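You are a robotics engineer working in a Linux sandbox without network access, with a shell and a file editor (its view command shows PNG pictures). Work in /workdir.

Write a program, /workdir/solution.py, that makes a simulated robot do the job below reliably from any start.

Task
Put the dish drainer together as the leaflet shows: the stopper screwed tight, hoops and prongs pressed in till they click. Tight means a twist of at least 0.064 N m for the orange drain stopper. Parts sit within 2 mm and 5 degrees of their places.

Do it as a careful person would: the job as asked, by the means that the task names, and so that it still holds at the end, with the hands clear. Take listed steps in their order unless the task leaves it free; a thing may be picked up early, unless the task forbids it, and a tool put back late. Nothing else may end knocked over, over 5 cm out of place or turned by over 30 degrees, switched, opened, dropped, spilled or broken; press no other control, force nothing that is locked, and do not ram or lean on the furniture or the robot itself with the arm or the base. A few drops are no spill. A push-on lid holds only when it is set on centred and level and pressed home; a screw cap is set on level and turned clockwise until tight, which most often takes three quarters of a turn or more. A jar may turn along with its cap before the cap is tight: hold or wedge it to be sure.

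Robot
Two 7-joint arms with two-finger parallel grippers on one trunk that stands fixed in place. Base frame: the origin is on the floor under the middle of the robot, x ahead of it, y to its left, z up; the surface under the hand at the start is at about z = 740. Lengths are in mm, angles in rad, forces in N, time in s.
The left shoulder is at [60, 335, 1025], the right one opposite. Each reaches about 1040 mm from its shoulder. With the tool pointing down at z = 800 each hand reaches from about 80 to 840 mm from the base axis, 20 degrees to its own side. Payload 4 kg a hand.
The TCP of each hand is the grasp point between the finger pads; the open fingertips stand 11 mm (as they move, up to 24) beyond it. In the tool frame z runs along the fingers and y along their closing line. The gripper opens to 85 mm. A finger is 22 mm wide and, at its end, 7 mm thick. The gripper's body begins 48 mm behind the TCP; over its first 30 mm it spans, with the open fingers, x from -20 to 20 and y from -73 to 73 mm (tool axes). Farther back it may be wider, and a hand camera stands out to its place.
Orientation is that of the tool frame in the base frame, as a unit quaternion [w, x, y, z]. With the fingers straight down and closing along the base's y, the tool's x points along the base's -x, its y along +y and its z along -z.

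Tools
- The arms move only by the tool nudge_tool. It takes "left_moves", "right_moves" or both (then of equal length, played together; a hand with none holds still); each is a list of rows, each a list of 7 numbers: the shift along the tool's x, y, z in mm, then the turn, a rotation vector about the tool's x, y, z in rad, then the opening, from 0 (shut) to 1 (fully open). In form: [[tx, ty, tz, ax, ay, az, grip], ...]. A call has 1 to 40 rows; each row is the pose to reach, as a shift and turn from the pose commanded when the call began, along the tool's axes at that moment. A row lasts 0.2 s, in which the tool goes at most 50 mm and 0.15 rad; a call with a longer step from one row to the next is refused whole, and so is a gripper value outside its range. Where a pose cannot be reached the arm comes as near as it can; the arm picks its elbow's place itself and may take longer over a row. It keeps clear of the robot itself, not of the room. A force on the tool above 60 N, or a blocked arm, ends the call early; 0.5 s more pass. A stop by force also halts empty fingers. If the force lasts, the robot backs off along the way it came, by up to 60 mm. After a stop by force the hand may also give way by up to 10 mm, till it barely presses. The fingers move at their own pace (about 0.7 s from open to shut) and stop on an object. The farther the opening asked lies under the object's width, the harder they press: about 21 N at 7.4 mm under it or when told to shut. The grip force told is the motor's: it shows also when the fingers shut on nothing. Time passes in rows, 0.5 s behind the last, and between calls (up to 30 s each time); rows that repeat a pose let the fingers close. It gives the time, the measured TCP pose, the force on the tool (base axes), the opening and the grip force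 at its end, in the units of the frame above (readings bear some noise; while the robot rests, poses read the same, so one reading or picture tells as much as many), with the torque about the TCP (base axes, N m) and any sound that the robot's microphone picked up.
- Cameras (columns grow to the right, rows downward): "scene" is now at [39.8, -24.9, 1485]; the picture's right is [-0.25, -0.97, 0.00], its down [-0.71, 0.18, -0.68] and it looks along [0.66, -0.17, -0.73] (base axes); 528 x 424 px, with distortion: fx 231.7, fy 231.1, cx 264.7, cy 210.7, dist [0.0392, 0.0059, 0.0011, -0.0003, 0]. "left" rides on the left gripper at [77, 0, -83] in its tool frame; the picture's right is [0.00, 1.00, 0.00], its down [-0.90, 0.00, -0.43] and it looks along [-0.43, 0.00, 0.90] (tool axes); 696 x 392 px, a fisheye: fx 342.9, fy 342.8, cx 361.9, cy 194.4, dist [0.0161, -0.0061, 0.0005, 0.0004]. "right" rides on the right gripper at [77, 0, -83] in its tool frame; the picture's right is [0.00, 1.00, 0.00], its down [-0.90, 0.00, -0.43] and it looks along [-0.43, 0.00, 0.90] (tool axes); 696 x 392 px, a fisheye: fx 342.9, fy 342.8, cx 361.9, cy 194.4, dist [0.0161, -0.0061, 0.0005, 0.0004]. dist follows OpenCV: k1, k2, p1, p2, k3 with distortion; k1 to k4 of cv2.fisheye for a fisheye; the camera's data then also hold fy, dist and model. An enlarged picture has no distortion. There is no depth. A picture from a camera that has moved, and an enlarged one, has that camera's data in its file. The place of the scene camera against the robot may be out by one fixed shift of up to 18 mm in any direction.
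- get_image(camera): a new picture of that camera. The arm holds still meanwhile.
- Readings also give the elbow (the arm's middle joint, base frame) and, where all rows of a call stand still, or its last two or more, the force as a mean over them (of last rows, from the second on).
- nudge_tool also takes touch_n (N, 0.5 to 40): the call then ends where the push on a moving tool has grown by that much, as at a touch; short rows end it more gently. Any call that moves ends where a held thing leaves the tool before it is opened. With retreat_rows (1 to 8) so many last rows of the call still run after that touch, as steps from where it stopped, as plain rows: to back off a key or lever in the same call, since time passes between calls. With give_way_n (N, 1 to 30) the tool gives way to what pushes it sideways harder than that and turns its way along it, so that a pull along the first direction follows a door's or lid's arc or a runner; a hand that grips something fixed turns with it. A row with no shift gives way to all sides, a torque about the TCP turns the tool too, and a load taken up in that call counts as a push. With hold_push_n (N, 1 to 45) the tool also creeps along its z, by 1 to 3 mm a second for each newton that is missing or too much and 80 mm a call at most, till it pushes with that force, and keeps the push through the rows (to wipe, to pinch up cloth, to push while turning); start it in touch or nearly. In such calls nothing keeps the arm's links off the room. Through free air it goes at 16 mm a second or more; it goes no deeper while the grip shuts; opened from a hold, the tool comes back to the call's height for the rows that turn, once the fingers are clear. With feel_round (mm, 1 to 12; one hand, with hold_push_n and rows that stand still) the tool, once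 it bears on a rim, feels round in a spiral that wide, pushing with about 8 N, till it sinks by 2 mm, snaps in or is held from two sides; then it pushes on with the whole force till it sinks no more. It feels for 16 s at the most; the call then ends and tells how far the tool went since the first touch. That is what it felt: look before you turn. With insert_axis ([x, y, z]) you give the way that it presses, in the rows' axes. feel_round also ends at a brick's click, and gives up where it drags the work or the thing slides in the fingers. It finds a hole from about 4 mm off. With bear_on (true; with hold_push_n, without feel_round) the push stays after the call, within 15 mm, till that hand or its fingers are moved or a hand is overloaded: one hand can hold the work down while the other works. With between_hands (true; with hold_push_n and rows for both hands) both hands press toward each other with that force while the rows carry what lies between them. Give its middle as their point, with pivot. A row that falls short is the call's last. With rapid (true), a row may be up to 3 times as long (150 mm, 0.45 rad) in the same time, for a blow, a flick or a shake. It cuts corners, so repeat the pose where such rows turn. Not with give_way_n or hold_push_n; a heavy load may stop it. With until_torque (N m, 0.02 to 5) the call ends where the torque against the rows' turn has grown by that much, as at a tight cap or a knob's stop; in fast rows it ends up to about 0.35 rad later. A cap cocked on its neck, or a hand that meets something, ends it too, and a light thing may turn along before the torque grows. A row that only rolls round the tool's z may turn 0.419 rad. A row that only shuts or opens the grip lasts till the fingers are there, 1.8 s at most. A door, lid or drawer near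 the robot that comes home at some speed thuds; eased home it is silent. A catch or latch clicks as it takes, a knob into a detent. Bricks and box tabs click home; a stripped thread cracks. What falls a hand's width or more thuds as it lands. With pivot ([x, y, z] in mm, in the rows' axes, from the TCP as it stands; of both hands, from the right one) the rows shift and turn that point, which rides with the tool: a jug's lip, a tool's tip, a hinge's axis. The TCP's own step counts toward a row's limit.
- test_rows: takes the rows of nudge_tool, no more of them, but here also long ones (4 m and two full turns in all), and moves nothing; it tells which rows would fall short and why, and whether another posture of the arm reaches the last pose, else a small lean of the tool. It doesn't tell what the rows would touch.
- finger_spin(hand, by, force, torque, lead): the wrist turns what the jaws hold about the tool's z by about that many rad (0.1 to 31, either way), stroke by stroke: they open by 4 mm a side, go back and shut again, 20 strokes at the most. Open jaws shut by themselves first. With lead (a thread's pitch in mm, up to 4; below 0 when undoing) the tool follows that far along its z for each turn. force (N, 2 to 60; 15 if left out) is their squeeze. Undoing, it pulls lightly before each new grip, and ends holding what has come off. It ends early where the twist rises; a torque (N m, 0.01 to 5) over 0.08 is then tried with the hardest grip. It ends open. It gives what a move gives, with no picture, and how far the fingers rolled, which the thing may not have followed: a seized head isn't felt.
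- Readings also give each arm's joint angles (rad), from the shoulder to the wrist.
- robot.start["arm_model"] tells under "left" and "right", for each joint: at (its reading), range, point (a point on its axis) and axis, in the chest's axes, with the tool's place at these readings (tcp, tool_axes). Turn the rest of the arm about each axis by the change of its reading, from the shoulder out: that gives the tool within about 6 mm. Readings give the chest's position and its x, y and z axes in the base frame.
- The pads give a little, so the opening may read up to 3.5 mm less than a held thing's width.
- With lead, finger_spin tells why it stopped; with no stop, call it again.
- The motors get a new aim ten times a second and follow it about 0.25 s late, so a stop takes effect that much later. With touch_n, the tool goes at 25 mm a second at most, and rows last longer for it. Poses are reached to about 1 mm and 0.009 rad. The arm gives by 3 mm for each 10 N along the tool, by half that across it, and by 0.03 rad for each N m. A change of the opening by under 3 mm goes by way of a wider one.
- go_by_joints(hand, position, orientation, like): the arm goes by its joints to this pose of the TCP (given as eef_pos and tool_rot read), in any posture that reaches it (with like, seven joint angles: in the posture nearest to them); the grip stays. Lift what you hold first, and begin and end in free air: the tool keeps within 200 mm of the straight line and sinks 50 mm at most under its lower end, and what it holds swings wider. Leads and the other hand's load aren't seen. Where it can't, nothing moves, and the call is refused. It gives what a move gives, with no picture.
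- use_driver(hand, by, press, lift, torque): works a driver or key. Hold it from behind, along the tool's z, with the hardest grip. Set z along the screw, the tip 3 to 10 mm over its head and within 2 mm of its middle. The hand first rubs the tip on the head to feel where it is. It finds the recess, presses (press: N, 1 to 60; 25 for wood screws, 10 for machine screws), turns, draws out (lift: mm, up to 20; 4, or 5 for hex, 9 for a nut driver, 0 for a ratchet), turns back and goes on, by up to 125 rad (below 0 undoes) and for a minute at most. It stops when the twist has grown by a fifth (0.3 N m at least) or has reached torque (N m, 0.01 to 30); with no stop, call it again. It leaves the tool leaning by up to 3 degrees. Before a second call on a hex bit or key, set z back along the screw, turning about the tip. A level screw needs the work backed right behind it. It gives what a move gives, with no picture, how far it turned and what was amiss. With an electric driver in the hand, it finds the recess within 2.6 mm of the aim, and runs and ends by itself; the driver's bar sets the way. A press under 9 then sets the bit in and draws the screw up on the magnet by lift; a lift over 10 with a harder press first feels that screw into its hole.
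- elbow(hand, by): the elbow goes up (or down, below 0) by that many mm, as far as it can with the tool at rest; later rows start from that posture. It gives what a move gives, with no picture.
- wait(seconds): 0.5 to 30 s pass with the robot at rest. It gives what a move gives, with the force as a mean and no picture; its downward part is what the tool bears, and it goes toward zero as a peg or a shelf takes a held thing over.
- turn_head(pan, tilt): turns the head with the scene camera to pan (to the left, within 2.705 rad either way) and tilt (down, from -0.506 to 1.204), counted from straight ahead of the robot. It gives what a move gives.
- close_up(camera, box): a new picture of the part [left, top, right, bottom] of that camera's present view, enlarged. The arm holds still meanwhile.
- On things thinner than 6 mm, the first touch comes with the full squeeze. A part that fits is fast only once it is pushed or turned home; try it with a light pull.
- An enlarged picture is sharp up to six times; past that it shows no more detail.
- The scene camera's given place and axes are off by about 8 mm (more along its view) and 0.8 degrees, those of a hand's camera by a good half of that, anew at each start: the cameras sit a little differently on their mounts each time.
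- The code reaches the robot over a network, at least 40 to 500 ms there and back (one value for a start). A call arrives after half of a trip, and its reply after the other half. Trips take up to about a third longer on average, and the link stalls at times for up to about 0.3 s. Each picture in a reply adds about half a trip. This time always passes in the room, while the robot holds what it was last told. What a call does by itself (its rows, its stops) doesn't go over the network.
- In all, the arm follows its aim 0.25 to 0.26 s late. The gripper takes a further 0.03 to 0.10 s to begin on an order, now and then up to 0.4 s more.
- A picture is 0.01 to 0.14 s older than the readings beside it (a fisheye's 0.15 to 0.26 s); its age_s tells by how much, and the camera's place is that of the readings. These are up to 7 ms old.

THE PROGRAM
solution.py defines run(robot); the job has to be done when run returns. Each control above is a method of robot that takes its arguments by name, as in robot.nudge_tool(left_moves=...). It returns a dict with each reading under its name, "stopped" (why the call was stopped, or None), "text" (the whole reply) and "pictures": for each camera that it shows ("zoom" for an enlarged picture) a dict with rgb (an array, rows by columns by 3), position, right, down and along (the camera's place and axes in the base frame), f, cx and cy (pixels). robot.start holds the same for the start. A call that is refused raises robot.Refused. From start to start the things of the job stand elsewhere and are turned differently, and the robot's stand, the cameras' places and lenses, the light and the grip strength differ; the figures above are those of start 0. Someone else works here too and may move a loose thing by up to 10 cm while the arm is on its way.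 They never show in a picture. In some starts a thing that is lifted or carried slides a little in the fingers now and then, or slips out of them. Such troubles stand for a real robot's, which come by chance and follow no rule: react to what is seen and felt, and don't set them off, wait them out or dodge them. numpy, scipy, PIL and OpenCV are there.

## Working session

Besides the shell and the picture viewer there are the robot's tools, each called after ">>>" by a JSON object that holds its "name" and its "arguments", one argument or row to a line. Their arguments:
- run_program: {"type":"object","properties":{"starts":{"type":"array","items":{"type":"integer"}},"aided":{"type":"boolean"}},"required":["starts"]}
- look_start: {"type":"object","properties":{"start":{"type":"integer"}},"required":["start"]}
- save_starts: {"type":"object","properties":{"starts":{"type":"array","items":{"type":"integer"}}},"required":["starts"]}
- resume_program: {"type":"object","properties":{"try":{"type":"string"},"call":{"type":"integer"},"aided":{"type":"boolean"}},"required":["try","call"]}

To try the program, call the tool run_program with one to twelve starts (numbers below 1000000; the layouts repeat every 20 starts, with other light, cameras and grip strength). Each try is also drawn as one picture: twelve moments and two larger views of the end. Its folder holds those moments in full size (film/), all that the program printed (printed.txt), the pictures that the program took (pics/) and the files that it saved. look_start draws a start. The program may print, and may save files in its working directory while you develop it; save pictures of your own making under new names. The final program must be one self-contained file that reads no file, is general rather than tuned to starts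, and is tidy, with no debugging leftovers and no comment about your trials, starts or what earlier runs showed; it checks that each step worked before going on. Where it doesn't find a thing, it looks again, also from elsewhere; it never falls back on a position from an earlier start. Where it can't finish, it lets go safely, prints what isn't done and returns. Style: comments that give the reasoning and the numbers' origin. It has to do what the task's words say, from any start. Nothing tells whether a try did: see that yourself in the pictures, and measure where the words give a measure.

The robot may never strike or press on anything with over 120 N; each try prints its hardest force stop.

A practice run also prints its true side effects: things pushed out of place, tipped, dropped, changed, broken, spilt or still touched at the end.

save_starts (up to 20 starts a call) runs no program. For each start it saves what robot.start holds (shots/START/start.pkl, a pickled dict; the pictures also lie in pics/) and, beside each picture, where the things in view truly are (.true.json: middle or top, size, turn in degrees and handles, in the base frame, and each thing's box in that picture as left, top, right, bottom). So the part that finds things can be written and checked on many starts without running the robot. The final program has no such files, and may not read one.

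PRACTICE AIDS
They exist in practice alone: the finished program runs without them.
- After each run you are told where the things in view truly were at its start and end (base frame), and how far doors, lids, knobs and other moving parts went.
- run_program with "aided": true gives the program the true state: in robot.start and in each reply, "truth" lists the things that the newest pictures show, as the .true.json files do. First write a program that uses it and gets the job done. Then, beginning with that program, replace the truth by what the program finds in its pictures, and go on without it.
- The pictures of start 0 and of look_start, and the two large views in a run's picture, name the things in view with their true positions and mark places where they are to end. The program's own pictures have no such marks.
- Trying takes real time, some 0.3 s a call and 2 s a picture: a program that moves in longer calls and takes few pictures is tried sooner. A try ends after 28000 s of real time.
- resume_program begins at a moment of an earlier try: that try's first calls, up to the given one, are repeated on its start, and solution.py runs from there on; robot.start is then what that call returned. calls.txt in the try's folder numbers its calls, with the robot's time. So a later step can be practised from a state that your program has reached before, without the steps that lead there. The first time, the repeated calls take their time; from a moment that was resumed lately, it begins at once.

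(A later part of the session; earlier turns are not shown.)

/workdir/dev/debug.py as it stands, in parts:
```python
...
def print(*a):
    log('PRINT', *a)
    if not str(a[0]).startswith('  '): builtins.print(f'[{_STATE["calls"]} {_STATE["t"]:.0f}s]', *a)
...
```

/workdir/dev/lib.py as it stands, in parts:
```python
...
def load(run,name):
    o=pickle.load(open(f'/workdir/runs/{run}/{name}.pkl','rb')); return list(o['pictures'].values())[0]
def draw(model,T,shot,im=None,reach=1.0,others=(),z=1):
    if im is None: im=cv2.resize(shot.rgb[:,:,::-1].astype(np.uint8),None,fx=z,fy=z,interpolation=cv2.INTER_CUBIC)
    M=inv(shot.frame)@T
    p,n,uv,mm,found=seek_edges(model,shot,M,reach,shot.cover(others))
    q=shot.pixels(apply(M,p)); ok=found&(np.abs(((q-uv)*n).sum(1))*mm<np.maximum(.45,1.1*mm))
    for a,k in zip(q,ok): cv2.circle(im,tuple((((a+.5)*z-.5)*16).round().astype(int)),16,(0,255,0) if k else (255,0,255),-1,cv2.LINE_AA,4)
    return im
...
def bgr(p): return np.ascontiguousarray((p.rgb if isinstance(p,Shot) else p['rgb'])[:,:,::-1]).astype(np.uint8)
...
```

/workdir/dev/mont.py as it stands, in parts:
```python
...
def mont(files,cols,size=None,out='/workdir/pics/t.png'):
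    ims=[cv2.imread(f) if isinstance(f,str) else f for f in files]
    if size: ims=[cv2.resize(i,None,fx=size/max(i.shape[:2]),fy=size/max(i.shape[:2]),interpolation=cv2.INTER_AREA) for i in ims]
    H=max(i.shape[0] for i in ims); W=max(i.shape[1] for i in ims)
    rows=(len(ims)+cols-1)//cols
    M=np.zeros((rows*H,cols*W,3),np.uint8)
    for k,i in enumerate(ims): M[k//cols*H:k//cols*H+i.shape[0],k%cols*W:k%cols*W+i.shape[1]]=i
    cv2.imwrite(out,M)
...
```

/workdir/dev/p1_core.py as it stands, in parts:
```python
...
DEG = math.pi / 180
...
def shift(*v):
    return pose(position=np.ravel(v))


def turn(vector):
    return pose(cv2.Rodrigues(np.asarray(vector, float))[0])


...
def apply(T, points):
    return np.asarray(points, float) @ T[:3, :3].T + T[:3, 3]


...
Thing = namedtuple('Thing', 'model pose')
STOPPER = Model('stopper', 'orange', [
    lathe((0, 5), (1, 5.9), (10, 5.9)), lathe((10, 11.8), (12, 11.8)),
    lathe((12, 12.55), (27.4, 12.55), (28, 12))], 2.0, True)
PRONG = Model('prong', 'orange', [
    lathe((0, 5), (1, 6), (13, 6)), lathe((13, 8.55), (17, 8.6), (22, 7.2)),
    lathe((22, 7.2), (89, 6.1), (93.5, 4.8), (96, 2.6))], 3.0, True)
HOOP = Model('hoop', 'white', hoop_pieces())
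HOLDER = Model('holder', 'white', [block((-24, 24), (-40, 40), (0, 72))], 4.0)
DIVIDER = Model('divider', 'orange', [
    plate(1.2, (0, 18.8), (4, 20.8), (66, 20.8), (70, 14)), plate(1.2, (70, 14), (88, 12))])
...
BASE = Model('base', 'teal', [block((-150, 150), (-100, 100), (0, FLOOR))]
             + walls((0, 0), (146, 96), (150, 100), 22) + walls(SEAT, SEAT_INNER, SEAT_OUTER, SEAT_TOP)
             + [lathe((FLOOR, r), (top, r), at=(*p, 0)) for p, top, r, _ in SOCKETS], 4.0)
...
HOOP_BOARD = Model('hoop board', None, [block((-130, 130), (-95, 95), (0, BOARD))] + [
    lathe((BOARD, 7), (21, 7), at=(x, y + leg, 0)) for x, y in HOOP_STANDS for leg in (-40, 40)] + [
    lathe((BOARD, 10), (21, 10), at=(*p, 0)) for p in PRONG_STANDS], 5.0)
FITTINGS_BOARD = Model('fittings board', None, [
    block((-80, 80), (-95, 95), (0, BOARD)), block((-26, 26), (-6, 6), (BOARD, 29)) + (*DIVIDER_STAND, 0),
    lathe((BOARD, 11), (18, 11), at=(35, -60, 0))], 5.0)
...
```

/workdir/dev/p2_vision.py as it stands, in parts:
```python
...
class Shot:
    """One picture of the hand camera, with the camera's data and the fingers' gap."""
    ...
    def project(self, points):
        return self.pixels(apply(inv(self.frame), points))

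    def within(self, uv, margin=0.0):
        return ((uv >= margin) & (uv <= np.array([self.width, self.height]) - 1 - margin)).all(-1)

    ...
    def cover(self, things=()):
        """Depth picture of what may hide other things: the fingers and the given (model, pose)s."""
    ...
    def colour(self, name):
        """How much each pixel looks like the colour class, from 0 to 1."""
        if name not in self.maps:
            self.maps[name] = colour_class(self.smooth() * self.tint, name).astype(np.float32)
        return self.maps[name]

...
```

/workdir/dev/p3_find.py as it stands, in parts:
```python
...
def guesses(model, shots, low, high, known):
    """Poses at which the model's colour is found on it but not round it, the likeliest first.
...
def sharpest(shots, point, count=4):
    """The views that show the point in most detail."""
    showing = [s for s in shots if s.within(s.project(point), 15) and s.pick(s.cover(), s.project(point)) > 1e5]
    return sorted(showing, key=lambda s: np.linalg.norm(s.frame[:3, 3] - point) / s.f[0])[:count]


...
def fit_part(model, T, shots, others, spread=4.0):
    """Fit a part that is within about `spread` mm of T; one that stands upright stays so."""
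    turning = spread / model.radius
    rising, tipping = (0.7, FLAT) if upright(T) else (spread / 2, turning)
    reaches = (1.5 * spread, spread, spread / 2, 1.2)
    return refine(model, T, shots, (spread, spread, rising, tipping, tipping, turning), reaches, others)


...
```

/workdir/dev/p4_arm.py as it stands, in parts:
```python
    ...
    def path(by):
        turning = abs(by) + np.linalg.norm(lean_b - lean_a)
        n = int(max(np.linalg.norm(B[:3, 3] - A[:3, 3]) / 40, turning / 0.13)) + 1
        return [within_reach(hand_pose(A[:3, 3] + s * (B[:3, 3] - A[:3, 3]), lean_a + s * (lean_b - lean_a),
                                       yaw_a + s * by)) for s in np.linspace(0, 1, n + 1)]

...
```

```bash
cd /workdir; awk '/== take stopper/{f=1} f' runs/012_start3/log.txt | sed -n '12,130p' | cut -c1-215
```

```text
[  50  114.3]      nudge 17  [411.5, -424.1, 891.9] tilt 0.2 yaw 176.7 F [-0.5, -0.3, -0.9] gap 41.3 q7 0.634  
[  51  114.3]   fit stopper pics [51] q 0.77 moved 1.5 [410.4, -423.2, 762.9] tilt 0.0 yaw -178.5  | err [-0.6, -0.2, -0.1] true tilt 0 yaw 82.0
[  52  119.0]      nudge 5 {'touch_n': 8} [410.6, -421.9, 814.3] tilt 0.2 yaw 176.6 F [0.6, -0.4, -0.2] gap 41.3 q7 0.784  
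[  53  119.0]   fit stopper pics [53] q 0.62 moved 1.1 [410.3, -422.7, 762.9] tilt 0.0 yaw 179.5  | err [-0.7, 0.3, -0.1] true tilt 0 yaw 82.0
[  54  121.4]      nudge 2 {'touch_n': 8} [410.6, -424.0, 790.1] tilt 0.2 yaw 177.3 F [-0.6, -0.2, 0.2] gap 41.3 q7 0.848  
[  55  122.5]      nudge 2 {'touch_n': 8} [411.7, -423.2, 790.1] tilt 0.5 yaw 176.6 F [0.3, 0.8, 0.3] gap 41.3 q7 0.829  
[  56  123.7]      nudge 2 {'touch_n': 8} [410.6, -424.0, 791.3] tilt 0.1 yaw 177.3 F [-0.1, -0.1, 0.2] gap 41.3 q7 0.845  
[  57  124.9]      nudge 2 {'touch_n': 8} [410.5, -423.0, 791.5] tilt 0.1 yaw 176.7 F [0.7, -0.7, 0.3] gap 41.3 q7 0.834  
[  58  126.1]      nudge 2 {'touch_n': 8} [410.6, -424.1, 790.3] tilt 0.1 yaw 176.6 F [0.3, 0.2, -0.5] gap 41.3 q7 0.866  
[  59  127.9]      nudge 5 {'touch_n': 5} [410.8, -423.4, 779.5] tilt 0.0 yaw 177.3 F [-0.2, 1.0, 0.3] gap 41.3 q7 0.892  
[  60  129.5]      nudge 2  [410.9, -423.4, 779.6] tilt 0.0 yaw 177.3 F [0.7, 0.9, -0.3] gap 25.3 q7 0.892  
[  60  129.5] == deliver stopper
[  61  132.3]      nudge 10  [412.3, -423.1, 898.5] tilt 0.3 yaw 177.1 F [-0.1, 0.6, -0.4] gap 25.3 q7 0.613  
[  61  132.3] == insert stopper
[  62  135.1]      nudge 9  [436.9, -127.9, 897.3] tilt 0.3 yaw 176.6 F [0.4, -0.8, -0.1] gap 25.3 q7 -0.129  
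[  64  135.1]   fit stopper pics [63, 64] q 0.64 moved 2.4 [434.1, -127.6, 879.3] tilt 0.7 yaw 176.5  | err [-2.9, 0.4, -1.7] true tilt 1 yaw 86.0
[  64  135.1]   fit stopper pics [63, 64] q 0.42 moved 2.3 [434.5, -127.6, 879.6] tilt 8.1 yaw 176.5  | err [-2.5, 0.4, -1.4] true tilt 1 yaw 86.0
[  64  135.1]   fit stopper pics [63, 64] q 0.77 moved 2.2 [433.8, -127.6, 879.3] tilt 9.2 yaw 176.5  | err [-3.2, 0.4, -1.7] true tilt 1 yaw 86.0
[  64  135.1]   fit base pics [63, 64] q 0.97 moved 1.0 [390.2, -167.0, 751.4] tilt 0.0 yaw 86.5  | err [-0.8, -0.0, 0.4] true tilt 0 yaw 86.0
[  65  141.1]      nudge 6 {'touch_n': 8} [439.4, -127.0, 798.4] tilt 9.3 yaw 176.4 F [-0.4, 1.0, 0.0] gap 25.3 q7 -0.038  
[  67  141.1]   fit stopper pics [66, 67] q 0.60 moved 0.5 [439.1, -126.1, 780.0] tilt 0.2 yaw 176.4  | err [-2.9, 0.9, -3.0] true tilt 9 yaw 86.0
[  67  141.1]   fit stopper pics [66, 67] q 0.62 moved 0.4 [439.7, -126.4, 780.2] tilt 9.0 yaw 176.4  | err [-2.3, 0.6, -2.8] true tilt 9 yaw 86.0
[  67  141.1]   fit stopper pics [66, 67] q 0.62 moved 0.4 [438.9, -126.3, 780.8] tilt 8.0 yaw 176.4  | err [-3.1, 0.7, -2.2] true tilt 9 yaw 86.0
[  67  141.1]   fit stopper pics [66, 67] q 0.61 moved 1.6 [439.3, -126.2, 779.6] tilt 17.2 yaw 176.3  | err [-2.7, 0.8, -3.4] true tilt 9 yaw 86.0
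[  67  141.1]   fit stopper pics [66, 67] q 0.69 moved 2.1 [439.0, -126.3, 782.5] tilt 15.2 yaw 176.4  | err [-3.0, 0.7, -0.5] true tilt 9 yaw 86.0
[  67  141.1]   fit stopper pics [66, 67] q 0.65 moved 5.7 [437.0, -126.0, 776.9] tilt 0.3 yaw 176.4  | err [-5.0, 1.0, -6.1] true tilt 9 yaw 86.0
[  67  141.1]   fit stopper pics [66, 67] q 0.00 moved 0.0 [441.3, -126.4, 772.3] tilt 8.9 yaw 176.4  | err [-0.7, 0.6, -10.7] true tilt 9 yaw 86.0
[  67  141.1]   fit stopper pics [66, 67] q 0.22 moved 2.9 [437.4, -126.0, 773.9] tilt 8.9 yaw 176.4  | err [-4.6, 1.0, -9.1] true tilt 9 yaw 86.0
[  67  141.1]   fit stopper pics [66, 67] q 0.00 moved 0.0 [442.0, -126.5, 772.3] tilt 17.5 yaw 176.3  | err [0.0, 0.5, -10.7] true tilt 9 yaw 86.0
[  67  141.1]   fit stopper pics [66, 67] q 0.23 moved 1.9 [437.5, -126.1, 773.6] tilt 17.6 yaw 176.4  | err [-4.5, 0.9, -9.4] true tilt 9 yaw 86.0
[  67  141.1]   fit stopper pics [66, 67] q 0.40 moved 3.5 [441.0, -126.4, 786.5] tilt 0.4 yaw 176.4  | err [-1.0, 0.6, 3.5] true tilt 9 yaw 86.0
[  67  141.1]   fit stopper pics [66, 67] q 0.34 moved 3.0 [441.3, -126.4, 786.6] tilt 8.5 yaw 176.4  | err [-0.7, 0.6, 3.6] true tilt 9 yaw 86.0
[  67  141.1]   fit stopper pics [66, 67] q 0.54 moved 5.6 [441.0, -126.4, 784.6] tilt 8.6 yaw 176.4  | err [-1.0, 0.6, 1.6] true tilt 9 yaw 86.0
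[  67  141.1]   fit stopper pics [66, 67] q 0.27 moved 2.7 [441.8, -126.4, 786.7] tilt 17.2 yaw 176.3  | err [-0.2, 0.6, 3.7] true tilt 9 yaw 86.0
[  67  141.1]   fit stopper pics [66, 67] q 0.72 moved 5.1 [440.3, -126.4, 785.5] tilt 17.1 yaw 176.4  | err [-1.7, 0.6, 2.5] true tilt 9 yaw 86.0
[  67  141.1]   fit base pics [66, 67] q 0.93 moved 0.9 [390.3, -166.7, 751.8] tilt 0.1 yaw 86.5  | err [-0.7, 0.3, 0.8] true tilt 0 yaw 86.0
[  68  144.1]      nudge 4 {'touch_n': 8} [432.6, -125.3, 789.1] tilt 26.4 yaw 176.5 F [-0.3, -0.8, 0.2] gap 25.3 q7 -0.096  
[  69  145.3]      nudge 2 {'touch_n': 8} [433.6, -127.4, 789.6] tilt 26.4 yaw 176.5 F [0.6, 0.1, -0.1] gap 25.3 q7 -0.094  
[  70  146.5]      nudge 2 {'touch_n': 8} [433.6, -127.4, 789.5] tilt 26.4 yaw 176.5 F [0.0, -0.5, 0.4] gap 25.3 q7 -0.094  
[  72  146.5]   fit stopper pics [71, 72] q 0.68 moved 1.4 [438.3, -127.3, 776.2] tilt 1.3 yaw 176.4  | err [-1.7, 0.7, 1.2] true tilt 26 yaw 87.0
[  72  146.5]   fit stopper pics [71, 72] q 0.63 moved 2.3 [438.5, -127.4, 775.3] tilt 7.3 yaw 176.4  | err [-1.5, 0.6, 0.3] true tilt 26 yaw 87.0
[  72  146.5]   fit stopper pics [71, 72] q 0.79 moved 0.6 [437.8, -127.3, 777.8] tilt 8.5 yaw 176.4  | err [-2.2, 0.7, 2.8] true tilt 26 yaw 87.0
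[  72  146.5]   fit base pics [71, 72] q 0.99 moved 0.7 [390.3, -166.7, 752.0] tilt 0.1 yaw 86.4  | err [-0.7, 0.3, 1.0] true tilt 0 yaw 86.0
[  73  148.9]      nudge 3 {'touch_n': 8} [431.4, -126.0, 788.8] tilt 34.8 yaw 176.4 F [0.7, 0.3, 0.4] gap 25.3 q7 -0.19  
[  74  150.1]      nudge 2 {'touch_n': 8} [432.2, -127.2, 787.7] tilt 34.8 yaw 176.4 F [-0.3, -0.3, -0.1] gap 25.3 q7 -0.194  
[  75  151.3]      nudge 2 {'touch_n': 8} [432.2, -127.2, 789.1] tilt 34.8 yaw 176.4 F [-0.3, 0.7, -0.1] gap 25.3 q7 -0.19  
[  76  152.5]      nudge 2 {'touch_n': 8} [431.2, -126.7, 787.8] tilt 35.3 yaw 176.9 F [-1.0, -0.9, -0.3] gap 25.3 q7 -0.201  
[  78  152.5]   fit stopper pics [77, 78] q 0.72 moved 2.1 [436.8, -126.7, 779.2] tilt 0.3 yaw 176.8  | err [-3.2, 0.3, 4.2] true tilt 35 yaw 87.0
[  78  152.5]   fit base pics [77, 78] q 1.00 moved 0.6 [390.4, -166.9, 752.0] tilt 0.1 yaw 86.4  | err [-0.6, 0.1, 1.0] true tilt 0 yaw 86.0
[  79  154.7]      nudge 2 {'touch_n': 8} [432.3, -126.8, 786.1] tilt 34.8 yaw 177.0 F [-1.0, -0.9, -0.4] gap 24.9 q7 -0.201  
[  80  156.3]      nudge 8 {'touch_n': 4} [432.3, -126.6, 784.8] tilt 34.8 yaw 177.0 F [0.0, 0.1, 0.5] gap 24.9 q7 -0.204 stopped in row 4 (right hand): the force on the tool changed by as much as was asked; the com
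[  81  157.5]      nudge 2  [432.2, -127.2, 794.4] tilt 34.8 yaw 177.0 F [0.1, -0.5, 0.2] gap 24.9 q7 -0.175  
[  82  158.7]      nudge 2 {'touch_n': 8} [432.9, -126.3, 790.3] tilt 35.3 yaw 176.4 F [0.1, 0.2, 0.2] gap 24.9 q7 -0.188  
[  84  158.7]   fit stopper pics [83, 84] q 0.77 moved 2.3 [438.4, -126.4, 783.6] tilt 0.3 yaw 176.3  | err [-3.6, 0.6, 6.6] true tilt 35 yaw 87.0
[  84  158.7]   fit base pics [83, 84] q 0.99 moved 0.7 [390.5, -166.6, 751.9] tilt 0.2 yaw 86.3  | err [-0.5, 0.4, 0.9] true tilt 0 yaw 86.0
[  85  160.8]      nudge 2 {'touch_n': 8} [433.1, -126.8, 785.1] tilt 35.4 yaw 176.3 F [-0.2, -0.3, 1.5] gap 24.9 q7 -0.206  
[  86  162.0]      nudge 2 {'touch_n': 8} [432.6, -126.5, 784.8] tilt 35.5 yaw 176.8 F [-1.3, -0.1, 2.5] gap 24.9 q7 -0.202  
[  87  163.3]      nudge 2 {'touch_n': 8} [432.1, -126.3, 784.5] tilt 35.9 yaw 176.3 F [-1.5, -0.8, 4.8] gap 24.9 q7 -0.209  
[  88  164.6]      nudge 2 {'touch_n': 8} [432.3, -126.3, 784.4] tilt 35.6 yaw 176.3 F [-1.7, -2.0, 8.0] gap 24.9 q7 -0.209  
[  90  164.6]   fit stopper pics [89, 90] q 0.80 moved 0.1 [438.4, -126.7, 777.8] tilt 0.1 yaw 176.2  | err [-3.6, 0.3, 6.8] true tilt 36 yaw 87.0
[  90  164.6]   fit base pics [89, 90] q 1.00 moved 1.2 [391.4, -166.8, 752.0] tilt 0.2 yaw 86.3  | err [-0.6, 0.2, 1.0] true tilt 0 yaw 86.0
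[  91  166.6]      nudge 2 {'touch_n': 8} [432.4, -126.3, 784.4] tilt 35.6 yaw 176.3 F [-1.8, -0.7, 8.0] gap 24.9 q7 -0.209  
[  92  167.8]      nudge 2 {'touch_n': 8} [432.9, -126.3, 784.5] tilt 35.4 yaw 176.8 F [-3.3, -1.1, 10.7] gap 24.9 q7 -0.211  
[  93  169.0]      nudge 2 {'touch_n': 8} [433.0, -126.2, 784.4] tilt 35.7 yaw 176.1 F [-3.4, -0.7, 10.2] gap 24.9 q7 -0.216  
[  94  170.4]      nudge 9 {'touch_n': 4} [434.1, -126.2, 784.5] tilt 35.3 yaw 176.3 F [0.0, -0.2, 1.0] gap 24.9 q7 -0.204 stopped in row 3 (right hand): the force on the tool changed by as much as was asked; the co
[  95  187.8]      nudge 2 {'hold_push_n': 6, 'feel_round': 3} [431.2, -128.3, 779.4] tilt 36.0 yaw 174.9 F [1.8, -0.7, 4.4] gap 24.9 q7 -0.227  
[  96  188.9]      nudge 2  [428.5, -128.2, 786.5] tilt 35.4 yaw 176.0 F [0.2, 0.5, -0.7] gap 24.9 q7 -0.202  
[  97  190.1]      nudge 2 {'touch_n': 8} [433.8, -126.2, 788.7] tilt 35.5 yaw 175.9 F [-0.8, 0.9, 0.2] gap 24.9 q7 -0.187  
[  99  190.1]   fit stopper pics [98, 99] q 0.79 moved 0.1 [439.3, -126.6, 782.2] tilt 0.1 yaw 175.9  | err [-3.7, 0.4, 7.2] true tilt 35 yaw 86.0
[  99  190.1]   fit base pics [98, 99] q 1.00 moved 8.0 [395.2, -167.7, 751.9] tilt 0.1 yaw 84.9  | err [-0.8, 0.3, 0.9] true tilt 0 yaw 85.0
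[ 100  192.3]      nudge 2 {'touch_n': 8} [438.1, -127.1, 784.3] tilt 36.0 yaw 176.4 F [-0.6, -0.4, 3.1] gap 24.9 q7 -0.206  
[ 101  193.5]      nudge 2 {'touch_n': 8} [438.7, -129.0, 784.3] tilt 35.5 yaw 175.9 F [-1.2, 0.1, 2.1] gap 24.9 q7 -0.204  
[ 102  194.8]      nudge 2 {'touch_n': 8} [438.6, -129.0, 784.2] tilt 35.7 yaw 175.8 F [-0.6, -0.5, 3.1] gap 24.9 q7 -0.204  
[ 103  196.0]      nudge 2 {'touch_n': 8} [437.7, -129.0, 783.6] tilt 35.7 yaw 175.9 F [0.6, 1.2, 3.1] gap 24.9 q7 -0.206  
[ 105  196.0]   fit stopper pics [104, 105] q 0.76 moved 0.1 [442.8, -129.4, 777.1] tilt 0.1 yaw 175.8  | err [-3.2, 0.6, 7.1] true tilt 36 yaw 86.0
[ 105  196.0]   fit base pics [104, 105] q 0.99 moved 2.6 [396.9, -167.7, 751.8] tilt 0.2 yaw 84.6  | err [-1.1, 0.3, 0.8] true tilt 0 yaw 85.0
[ 106  198.1]      nudge 2 {'touch_n': 8} [440.0, -129.2, 783.6] tilt 35.4 yaw 175.9 F [-1.4, 0.5, 1.6] gap 24.9 q7 -0.201  
[ 107  199.3]      nudge 2 {'touch_n': 8} [441.7, -128.5, 783.9] tilt 35.5 yaw 175.9 F [0.0, 0.4, 1.0] gap 24.9 q7 -0.199  
[ 108  200.5]      nudge 2 {'touch_n': 8} [441.5, -129.0, 783.7] tilt 35.7 yaw 175.8 F [-0.9, 0.9, 1.6] gap 24.9 q7 -0.204  
[ 109  201.7]      nudge 2 {'touch_n': 8} [440.3, -128.8, 783.4] tilt 35.4 yaw 176.0 F [0.0, -1.3, -0.8] gap 24.9 q7 -0.19  
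[ 111  201.7]   fit stopper pics [110, 111] q 0.81 moved 0.1 [445.7, -129.2, 777.1] tilt 0.4 yaw 175.8  | err [-3.3, -0.2, 7.1] true tilt 36 yaw 86.0
[ 111  201.7]   fit base pics [110, 111] q 0.99 moved 5.0 [400.8, -167.7, 752.0] tilt 0.2 yaw 84.3  | err [-1.2, 0.3, 1.0] true tilt 0 yaw 84.0
[ 112  203.8]      nudge 2 {'touch_n': 8} [443.9, -128.0, 783.9] tilt 35.4 yaw 176.0 F [-0.5, 0.8, 1.8] gap 24.9 q7 -0.185  
[ 113  205.0]      nudge 2 {'touch_n': 8} [444.3, -128.8, 783.7] tilt 35.2 yaw 175.8 F [-0.7, 0.4, 2.1] gap 24.9 q7 -0.201  
[ 114  206.2]      nudge 2 {'touch_n': 8} [444.3, -128.9, 783.6] tilt 35.0 yaw 175.8 F [-2.1, 1.0, 3.1] gap 24.9 q7 -0.201  
[ 115  207.4]      nudge 2 {'touch_n': 8} [444.7, -129.3, 783.3] tilt 35.5 yaw 176.0 F [-2.4, 0.5, 3.6] gap 24.9 q7 -0.194  
[ 116  208.8]      nudge 8 {'touch_n': 4} [445.0, -129.7, 783.2] tilt 35.5 yaw 176.0 F [0.1, 0.1, 0.1] gap 24.9 q7 -0.194 stopped in row 3 (right hand): the force on the tool changed by as much as was asked; the com
[ 117  226.2]      nudge 2 {'hold_push_n': 6, 'feel_round': 3} [445.4, -130.7, 779.3] tilt 36.3 yaw 175.7 F [-0.9, 0.8, 4.7] gap 24.9 q7 -0.209  
[ 118  227.4]      nudge 2  [445.6, -132.4, 787.6] tilt 36.3 yaw 175.8 F [0.6, 1.1, -0.2] gap 24.9 q7 -0.187  
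[ 119  228.6]      nudge 2 {'touch_n': 8} [444.6, -129.3, 788.4] tilt 35.3 yaw 176.3 F [0.0, 0.2, 0.2] gap 24.9 q7 -0.171  
[ 121  228.6]   fit stopper pics [120, 121] q 0.79 moved 0.1 [450.2, -129.8, 782.0] tilt 0.2 yaw 176.0  | err [-3.8, 0.2, 7.0] true tilt 35 yaw 86.0
[ 121  228.6]   fit base pics [120, 121] q 0.16 moved 3.4 [400.0, -166.9, 751.8] tilt 0.0 yaw 83.5  | err [-10.0, 3.1, 0.8] true tilt 0 yaw 82.0
[ 121  228.6]   fit base pics [120] q 0.95 moved 14.6 [410.1, -169.5, 750.3] tilt 0.0 yaw 82.5  | err [0.1, 0.5, -0.7] true tilt 0 yaw 82.0
[ 121  228.6]   fit base pics [120] q 1.00 moved 2.2 [409.6, -169.8, 752.0] tilt 0.0 yaw 82.3  | err [-0.4, 0.2, 1.0] true tilt 0 yaw 82.0
[ 121  228.6]   fit base pics [120] q 0.14 moved 1.8 [410.8, -169.0, 749.8] tilt 0.0 yaw -97.2  | err [0.8, 1.0, -1.2] true tilt 0 yaw 82.0
[ 122  231.0]      nudge 2 {'touch_n': 8} [453.2, -132.3, 784.6] tilt 35.4 yaw 176.0 F [-0.4, -1.0, 1.1] gap 24.9 q7 -0.19  
[ 123  232.2]      nudge 2 {'touch_n': 8} [453.7, -132.3, 784.4] tilt 35.4 yaw 176.1 F [-1.7, -0.9, 2.8] gap 24.9 q7 -0.19  
[ 124  233.4]      nudge 2 {'touch_n': 8} [454.6, -132.6, 784.1] tilt 35.5 yaw 176.3 F [-1.8, -0.3, 5.3] gap 24.9 q7 -0.183  
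[ 126  233.4]   fit stopper pics [125, 126] q 0.76 moved 0.1 [460.4, -133.1, 778.0] tilt 0.2 yaw 176.1  | err [-3.6, -0.1, 7.0] true tilt 36 yaw 86.0
[ 126  233.4]   fit base pics [125, 126] q 0.99 moved 2.3 [411.4, -169.3, 752.1] tilt 0.2 yaw 82.2  | err [-0.6, -0.3, 1.1] true tilt 0 yaw 82.0
[ 127  235.6]      nudge 2 {'touch_n': 8} [456.8, -132.4, 783.8] tilt 35.5 yaw 176.3 F [-3.2, 0.5, 7.9] gap 24.9 q7 -0.18  
[ 128  236.9]      nudge 2 {'touch_n': 8} [456.8, -132.3, 783.8] tilt 35.5 yaw 176.3 F [-2.7, 0.5, 6.6] gap 24.9 q7 -0.18  
[ 129  238.1]      nudge 2 {'touch_n': 8} [456.6, -132.5, 783.9] tilt 35.2 yaw 176.3 F [-1.4, -0.4, 5.5] gap 24.9 q7 -0.182  
[ 130  239.5]      nudge 9 {'touch_n': 4} [456.2, -132.4, 784.0] tilt 35.4 yaw 176.3 F [-1.0, -1.2, 0.7] gap 24.9 q7 -0.185 stopped in row 3 (right hand): the force on the tool changed by as much as was asked; the c
[ 131  256.7]      nudge 2 {'hold_push_n': 6, 'feel_round': 3} [453.2, -132.5, 779.4] tilt 35.7 yaw 175.1 F [-1.9, 0.1, 6.7] gap 24.9 q7 -0.199  
[ 132  257.9]      nudge 2  [453.7, -131.9, 787.5] tilt 35.7 yaw 176.0 F [-0.7, 0.6, -0.5] gap 24.9 q7 -0.178  
[ 132  257.9] PRINT Looking again: the stopper does not go in.
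[ 132  257.9] == recover
[ 132  257.9] == find_base
[ 133  260.9]      nudge 10  [453.1, -132.1, 895.6] tilt 35.7 yaw 176.0 F [-0.2, -0.1, -0.4] gap 24.9 q7 0.093  
[ 134  263.5]      nudge 7  [455.5, -169.0, 1124.0] tilt 0.2 yaw -177.3 F [1.1, -1.0, -0.2] gap 24.9 q7 -0.136  
[ 135  264.5]      nudge 1  [455.4, -168.8, 1124.0] tilt 0.3 yaw -177.3 F [0.3, 0.2, -0.7] gap 24.9 q7 -0.134  
[ 137  270.2]      nudge 22  [373.0, -154.5, 1122.9] tilt 0.3 yaw -23.1 F [0.0, -0.8, 0.7] gap 24.9 q7 2.267  
[ 138  271.2]      nudge 1  [373.1, -154.4, 1122.8] tilt 0.3 yaw -23.1 F [-0.9, 0.0, -0.8] gap 24.9 q7 2.267  
[ 140  273.5]      nudge 5  [392.0, -158.4, 976.7] tilt 5.9 yaw -22.9 F [0.1, 0.8, 0.5] gap 24.9 q7 2.229  
[ 141  274.5]      nudge 1  [392.2, -158.3, 976.9] tilt 5.9 yaw -22.9 F [-1.2, -0.4, 0.5] gap 24.9 q7 2.229  
[ 142  274.5]   fit base pics [142] q 0.90 moved 5.6 [415.0, -168.9, 746.8] tilt 0.0 yaw 80.2  | err [-1.0, 0.1, -4.2] true tilt 0 yaw 80.0
[ 142  274.5]   fit base pics [142] q 0.97 moved 4.3 [415.3, -168.1, 750.6] tilt 0.0 yaw 80.2  | err [-0.7, 0.9, -0.4] true tilt 0 yaw 80.0
[ 142  274.5]   fit base pics [142] q 0.10 moved 4.1 [417.1, -170.9, 746.1] tilt 0.0 yaw -99.4  | err [1.1, -1.9, -4.9] true tilt 0 yaw 80.0
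```

```bash
cd /workdir; cat > dev/rec.py <<'EOF'
from lib import *
import json
from PIL import Image
MODELS={m.name:m for m in (STOPPER,PRONG,HOOP,HOLDER,DIVIDER,BASE,HOOP_BOARD,FITTINGS_BOARD)}
class Run:
    def __init__(s,name):
        s.dir=glob.glob(f'/workdir/runs/{name}*')[0]
        s.rec=pickle.load(open(s.dir+'/rec.pkl','rb'))
        calls=[int(l.split()[0]) for l in open(s.dir+'/calls.txt') if l.split()[3] in('get_image','close_up')]
        files=sorted((f for f in glob.glob(s.dir+'/pics/*.png') if not os.path.basename(f).startswith('000_')),key=lambda f:int(os.path.basename(f).split('_')[0]))
        s.files=dict(zip(calls,files)); s.n=(len(calls),len(files))
    def picture(s,call):
        f=s.files[call]; d=json.load(open(f[:-4]+'.json')); d['rgb']=np.array(Image.open(f).convert('RGB')); return d
    def shot(s,spec):
        call,gap,lens,tint=spec; sh=Shot(s.picture(call),gap,lens,tint); sh.call=call; return sh
    def shots(s,r): return [s.shot(x) for x in r['shots']]
    def fits(s,model=None,call=None):
        return [r for r in s.rec if 'P' in r and (model is None or r['model']==model) and (call is None or call in [x[0] for x in r['shots']])]
    def finds(s,model=None): return [r for r in s.rec if 'find' in r and (model is None or r['find']==model)]
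def others(r): return [Thing(MODELS[n],T) for n,T in r['others']]
def save(ims,cols,size,name='t'):
    fs=[]
    for i,im in enumerate(ims):
        cv2.imwrite(f'/tmp/m{i}.png',im); fs.append(f'/tmp/m{i}.png')
    os.system(f'python3 /workdir/dev/mont.py {cols} {size} '+' '.join(fs))
EOF
cd dev; cat mont.py; cat > t20.py <<'EOF'
from rec import *
R=Run('012_start3'); print(R.n); print({k:v for k,v in R.picture(64).items() if k!='rgb'})
ims=[]
for call in (53,64):
  for r in R.fits('stopper',call)[:3:2]:
    sh=R.shots(r)[-1]
    im=draw(STOPPER,r['P'],sh,others=others(r)); 
    c=sh.cover(); im[c<1e5]//=2
    ims.append(im)
ims.append(bgr(R.picture(63)))
save(ims,2,700)
EOF
python3 t20.py
```

```text
import sys,cv2,numpy as np
def mont(files,cols,size=None,out='/workdir/pics/t.png'):
    ims=[cv2.imread(f) if isinstance(f,str) else f for f in files]
    if size: ims=[cv2.resize(i,None,fx=size/max(i.shape[:2]),fy=size/max(i.shape[:2]),interpolation=cv2.INTER_AREA) for i in ims]
    H=max(i.shape[0] for i in ims); W=max(i.shape[1] for i in ims)
    rows=(len(ims)+cols-1)//cols
    M=np.zeros((rows*H,cols*W,3),np.uint8)
    for k,i in enumerate(ims): M[k//cols*H:k//cols*H+i.shape[0],k%cols*W:k%cols*W+i.shape[1]]=i
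    cv2.imwrite(out,M)
if __name__=='__main__':
    mont(sys.argv[3:],int(sys.argv[1]),int(sys.argv[2]))
(430, 430)
{'position': [513.4, -132.3, 979.9], 'right': [-0.0614, -0.9981, 0.0028], 'down': [-0.8988, 0.0566, 0.4347], 'along': [-0.4341, 0.0241, -0.9006], 'f': 1017.5, 'cx': 392.2, 'cy': 277.4, 'age_s': 0.194}
```

View /workdir/pics/t.png

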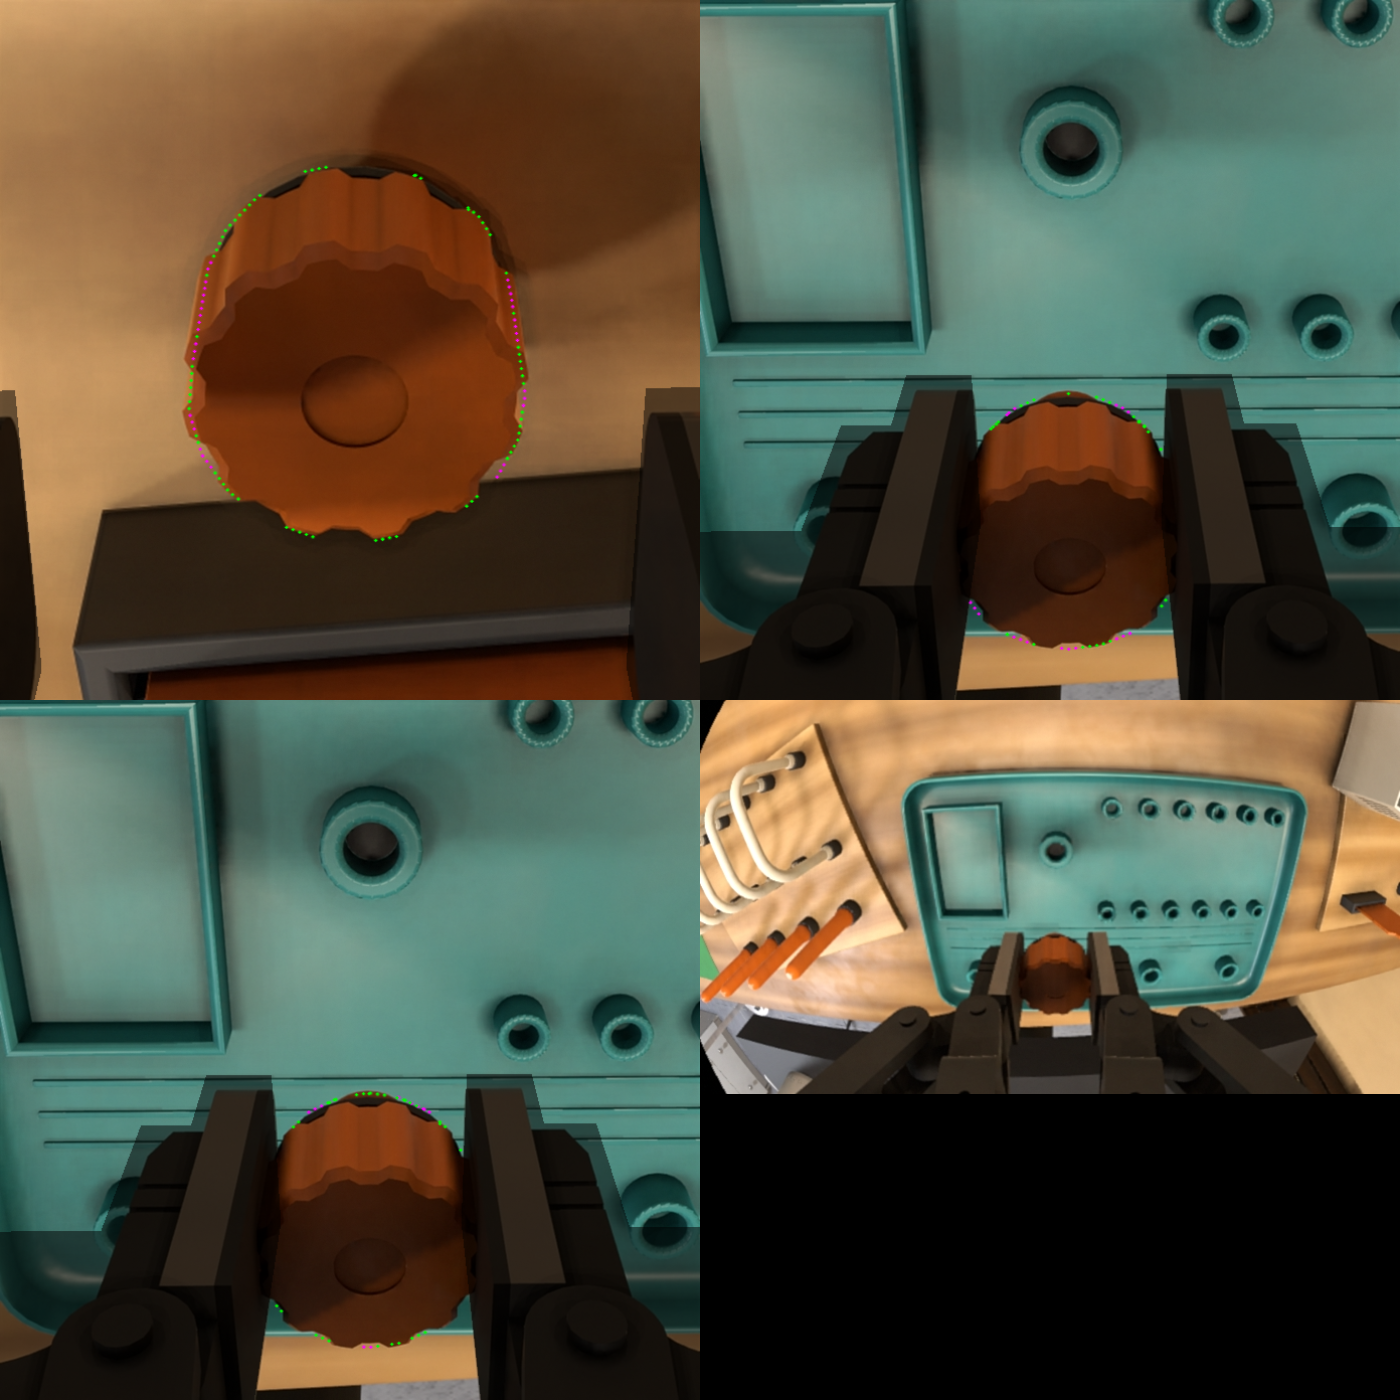

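```bash
cd /workdir/dev; cat > t21.py <<'EOF'
from rec import *
R=Run('012_start1'); r=R.finds('holder')[0]; S=R.shots(r)
T=shift(368,-366,740)@turn(Z*(-65+90)*DEG)
ims=[]
for sh in S:
    uv=sh.project(apply(T,HOLDER.centre))
    if sh.within(uv,5):
        im=bgr(sh); m=(sh.colour('white')*255).astype(np.uint8)
        u,v=uv.astype(int); u=np.clip(u,90,sh.width-90); v=np.clip(v,90,sh.height-90)
        ims+= [im[v-90:v+90,u-90:u+90], np.dstack([m]*3)[v-90:v+90,u-90:u+90]]
save(ims,6,260)
print(S[0].tint)
g=guesses(HOLDER,S,r['low'],r['high'],others(r))
for T_,v in g[:12]: print(apply(T_,HOLDER.centre).round(),round(T_[2,2],2),round(v,2))
for yaw in (25,-65):
  T=shift(368,-366,740)@turn(Z*yaw*DEG)
  print(fit_part(HOLDER,T,sharpest(S,apply(T,HOLDER.centre)),[])[1])
EOF
python3 t21.py
```

```text
[1.         0.95921748 0.87306382]
[ 798. -330.  784.] -0.99 0.73
[ 802. -329.  779.] 0.02 0.61
[ 795. -346.  784.] -0.16 0.61
[ 791. -295.  787.] -0.11 0.61
[ 796. -300.  780.] -0.04 0.59
[ 781. -320.  783.] -1.0 0.58
[ 790. -342.  784.] 0.05 0.57
[ 786. -218.  780.] 0.04 0.56
[ 793. -320.  784.] 0.13 0.56
[ 786. -263.  786.] -0.19 0.56
[ 811. -319.  769.] -0.11 0.56
[ 777. -196.  782.] -0.03 0.55
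0.12203389830508475
0.5103857566765578
```

View /workdir/pics/t.png

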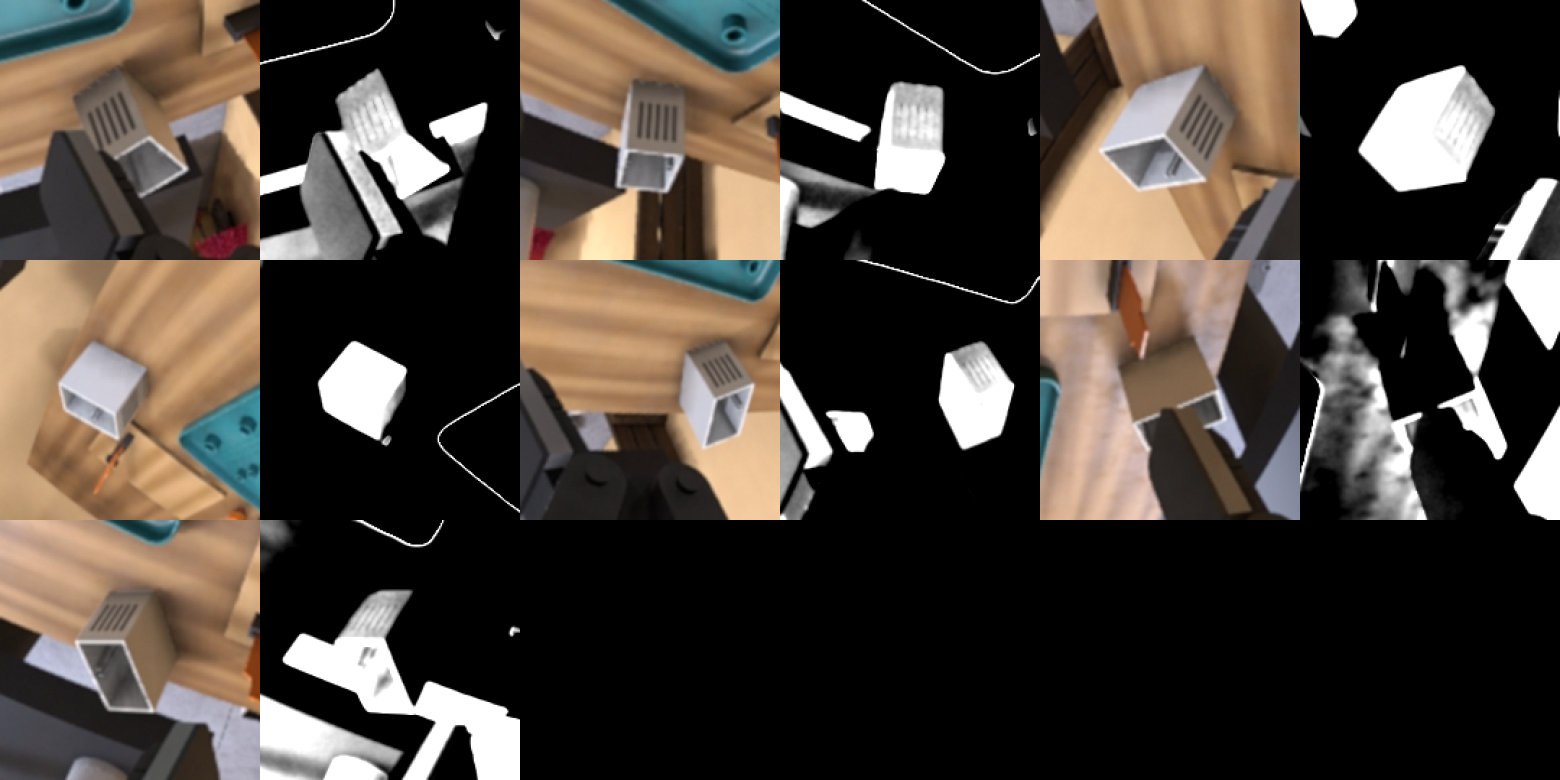

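```bash
cd /workdir; cat truth.py; python3 - <<'EOF'
import json,glob,numpy as np
for s in range(20):
    T={}
    for f in glob.glob(f'/workdir/shots/{s}/**/*.true.json',recursive=True):
        d=json.load(open(f)); d=d['things'] if isinstance(d,dict) and 'things' in d else d
        for t in d: T.setdefault(t['name'],t)
    def c(n):
        for k,t in T.items():
            if n in k and 'centre' in t: return np.array(t['centre'][:2]).astype(int),t.get('yaw')
        return None,None
    b,yb=c('base')
    print(s,b,yb,*[f'{n}:{(c(n)[0]-b).tolist() if c(n)[0] is not None else None}' for n in('holder','stopper','divider','fittings','hoop board','leaflet')],c('leaflet')[1])
EOF
```

```text
import json,glob
def things(s):
    out={}
    for c in ['scene','left','right']:
        for t in json.load(open(f'/workdir/shots/{s}/pics/000_{c}.true.json'))['things']:
            out[(t['name'],tuple(t['centre']))]=t
    return list(out.values())
if __name__=='__main__':
  import pickle
  for s in range(20):
    T=things(s)
    d=pickle.load(open(f'shots/{s}/start.pkl','rb'))
    print('---',s,d['left_eef_pos'],d['right_eef_pos'])
    seen={}
    for t in T:
        seen.setdefault(t['name'],[]).append(t)
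    for n,l in seen.items():
        t=l[0]
        print('  ',len(l),n,t['centre'],t.get('size'),t.get('yaw'),t.get('tilt'))
0 [ 699 -230] 67.0 holder:[53, -284] stopper:[-210, -171] divider:[-137, -265] fittings:None hoop board:[-114, 336] leaflet:None None
1 [ 587 -243] 83.0 holder:[-219, -123] stopper:[31, -217] divider:[-158, -245] fittings:None hoop board:[-70, 372] leaflet:None None
2 [ 514 -224] 145.0 holder:[-36, -336] stopper:[121, -289] divider:[-83, -248] fittings:None hoop board:[8, 331] leaflet:None None
3 [ 391 -167] 86.0 holder:[125, -224] stopper:[20, -256] divider:[-12, -257] fittings:None hoop board:[46, 323] leaflet:None None
4 [ 671 -226] 89.0 holder:[60, -281] stopper:[-75, -250] divider:[-1, -258] fittings:None hoop board:[41, 330] leaflet:None None
5 [ 409 -186] 179.0 holder:[-1, -292] stopper:[-23, -140] divider:[-76, -200] fittings:None hoop board:[-5, 341] leaflet:[374, -48] -96.0
6 [ 527 -223] 18.0 holder:[-18, -375] stopper:[-15, -206] divider:[-140, -300] fittings:None hoop board:[-82, 299] leaflet:None None
7 [ 495 -194] 179.0 holder:[85, -282] stopper:[21, -222] divider:[-115, -236] fittings:None hoop board:None leaflet:None None
8 [ 475 -277] -19.0 holder:[44, -330] stopper:[-224, -167] divider:[-145, -261] fittings:None hoop board:[-76, 362] leaflet:None None
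9 [ 511 -303] -92.0 holder:[-195, -233] stopper:[-172, -383] divider:[-94, -269] fittings:None hoop board:[-47, 318] leaflet:None None
10 [ 497 -270] 169.0 holder:[15, -310] stopper:[-28, -218] divider:[-172, -259] fittings:None hoop board:[-86, 333] leaflet:[283, 20] -90.0
11 [ 417 -297] 156.0 holder:[-5, -404] stopper:[-180, -253] divider:[-81, -239] fittings:None hoop board:[-33, 369] leaflet:None None
12 [ 465 -210] -81.0 holder:[-83, -290] stopper:[36, -298] divider:[-138, -307] fittings:None hoop board:None leaflet:None None
13 [ 435 -204] 91.0 holder:[-189, -281] stopper:[53, -188] divider:[-81, -340] fittings:None hoop board:[-34, 326] leaflet:[327, 30] -93.0
14 [ 500 -334] -158.0 holder:[-32, -298] stopper:[-210, -104] divider:[-91, -225] fittings:None hoop board:[-44, 367] leaflet:[304, -63] -91.0
15 [ 411 -198] -90.0 holder:[-155, -150] stopper:[98, -179] divider:[-48, -299] fittings:None hoop board:[-35, 327] leaflet:[357, 90] -109.0
16 [ 506 -312] -16.0 holder:[-9, -322] stopper:[-215, -200] divider:[-123, -228] fittings:None hoop board:[-36, 321] leaflet:[324, 60] -92.0
17 [ 509 -200] 89.0 holder:[-168, -66] stopper:[-84, -390] divider:[-170, -256] fittings:None hoop board:[-121, 306] leaflet:[263, 48] -85.0
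18 [ 517 -219] 2.0 holder:[-59, -448] stopper:[-230, -276] divider:[-136, -279] fittings:None hoop board:[-50, 291] leaflet:None None
19 [ 589 -200] 178.0 holder:[-104, -251] stopper:[53, -303] divider:[-166, -326] fittings:None hoop board:[-73, 263] leaflet:None None
```

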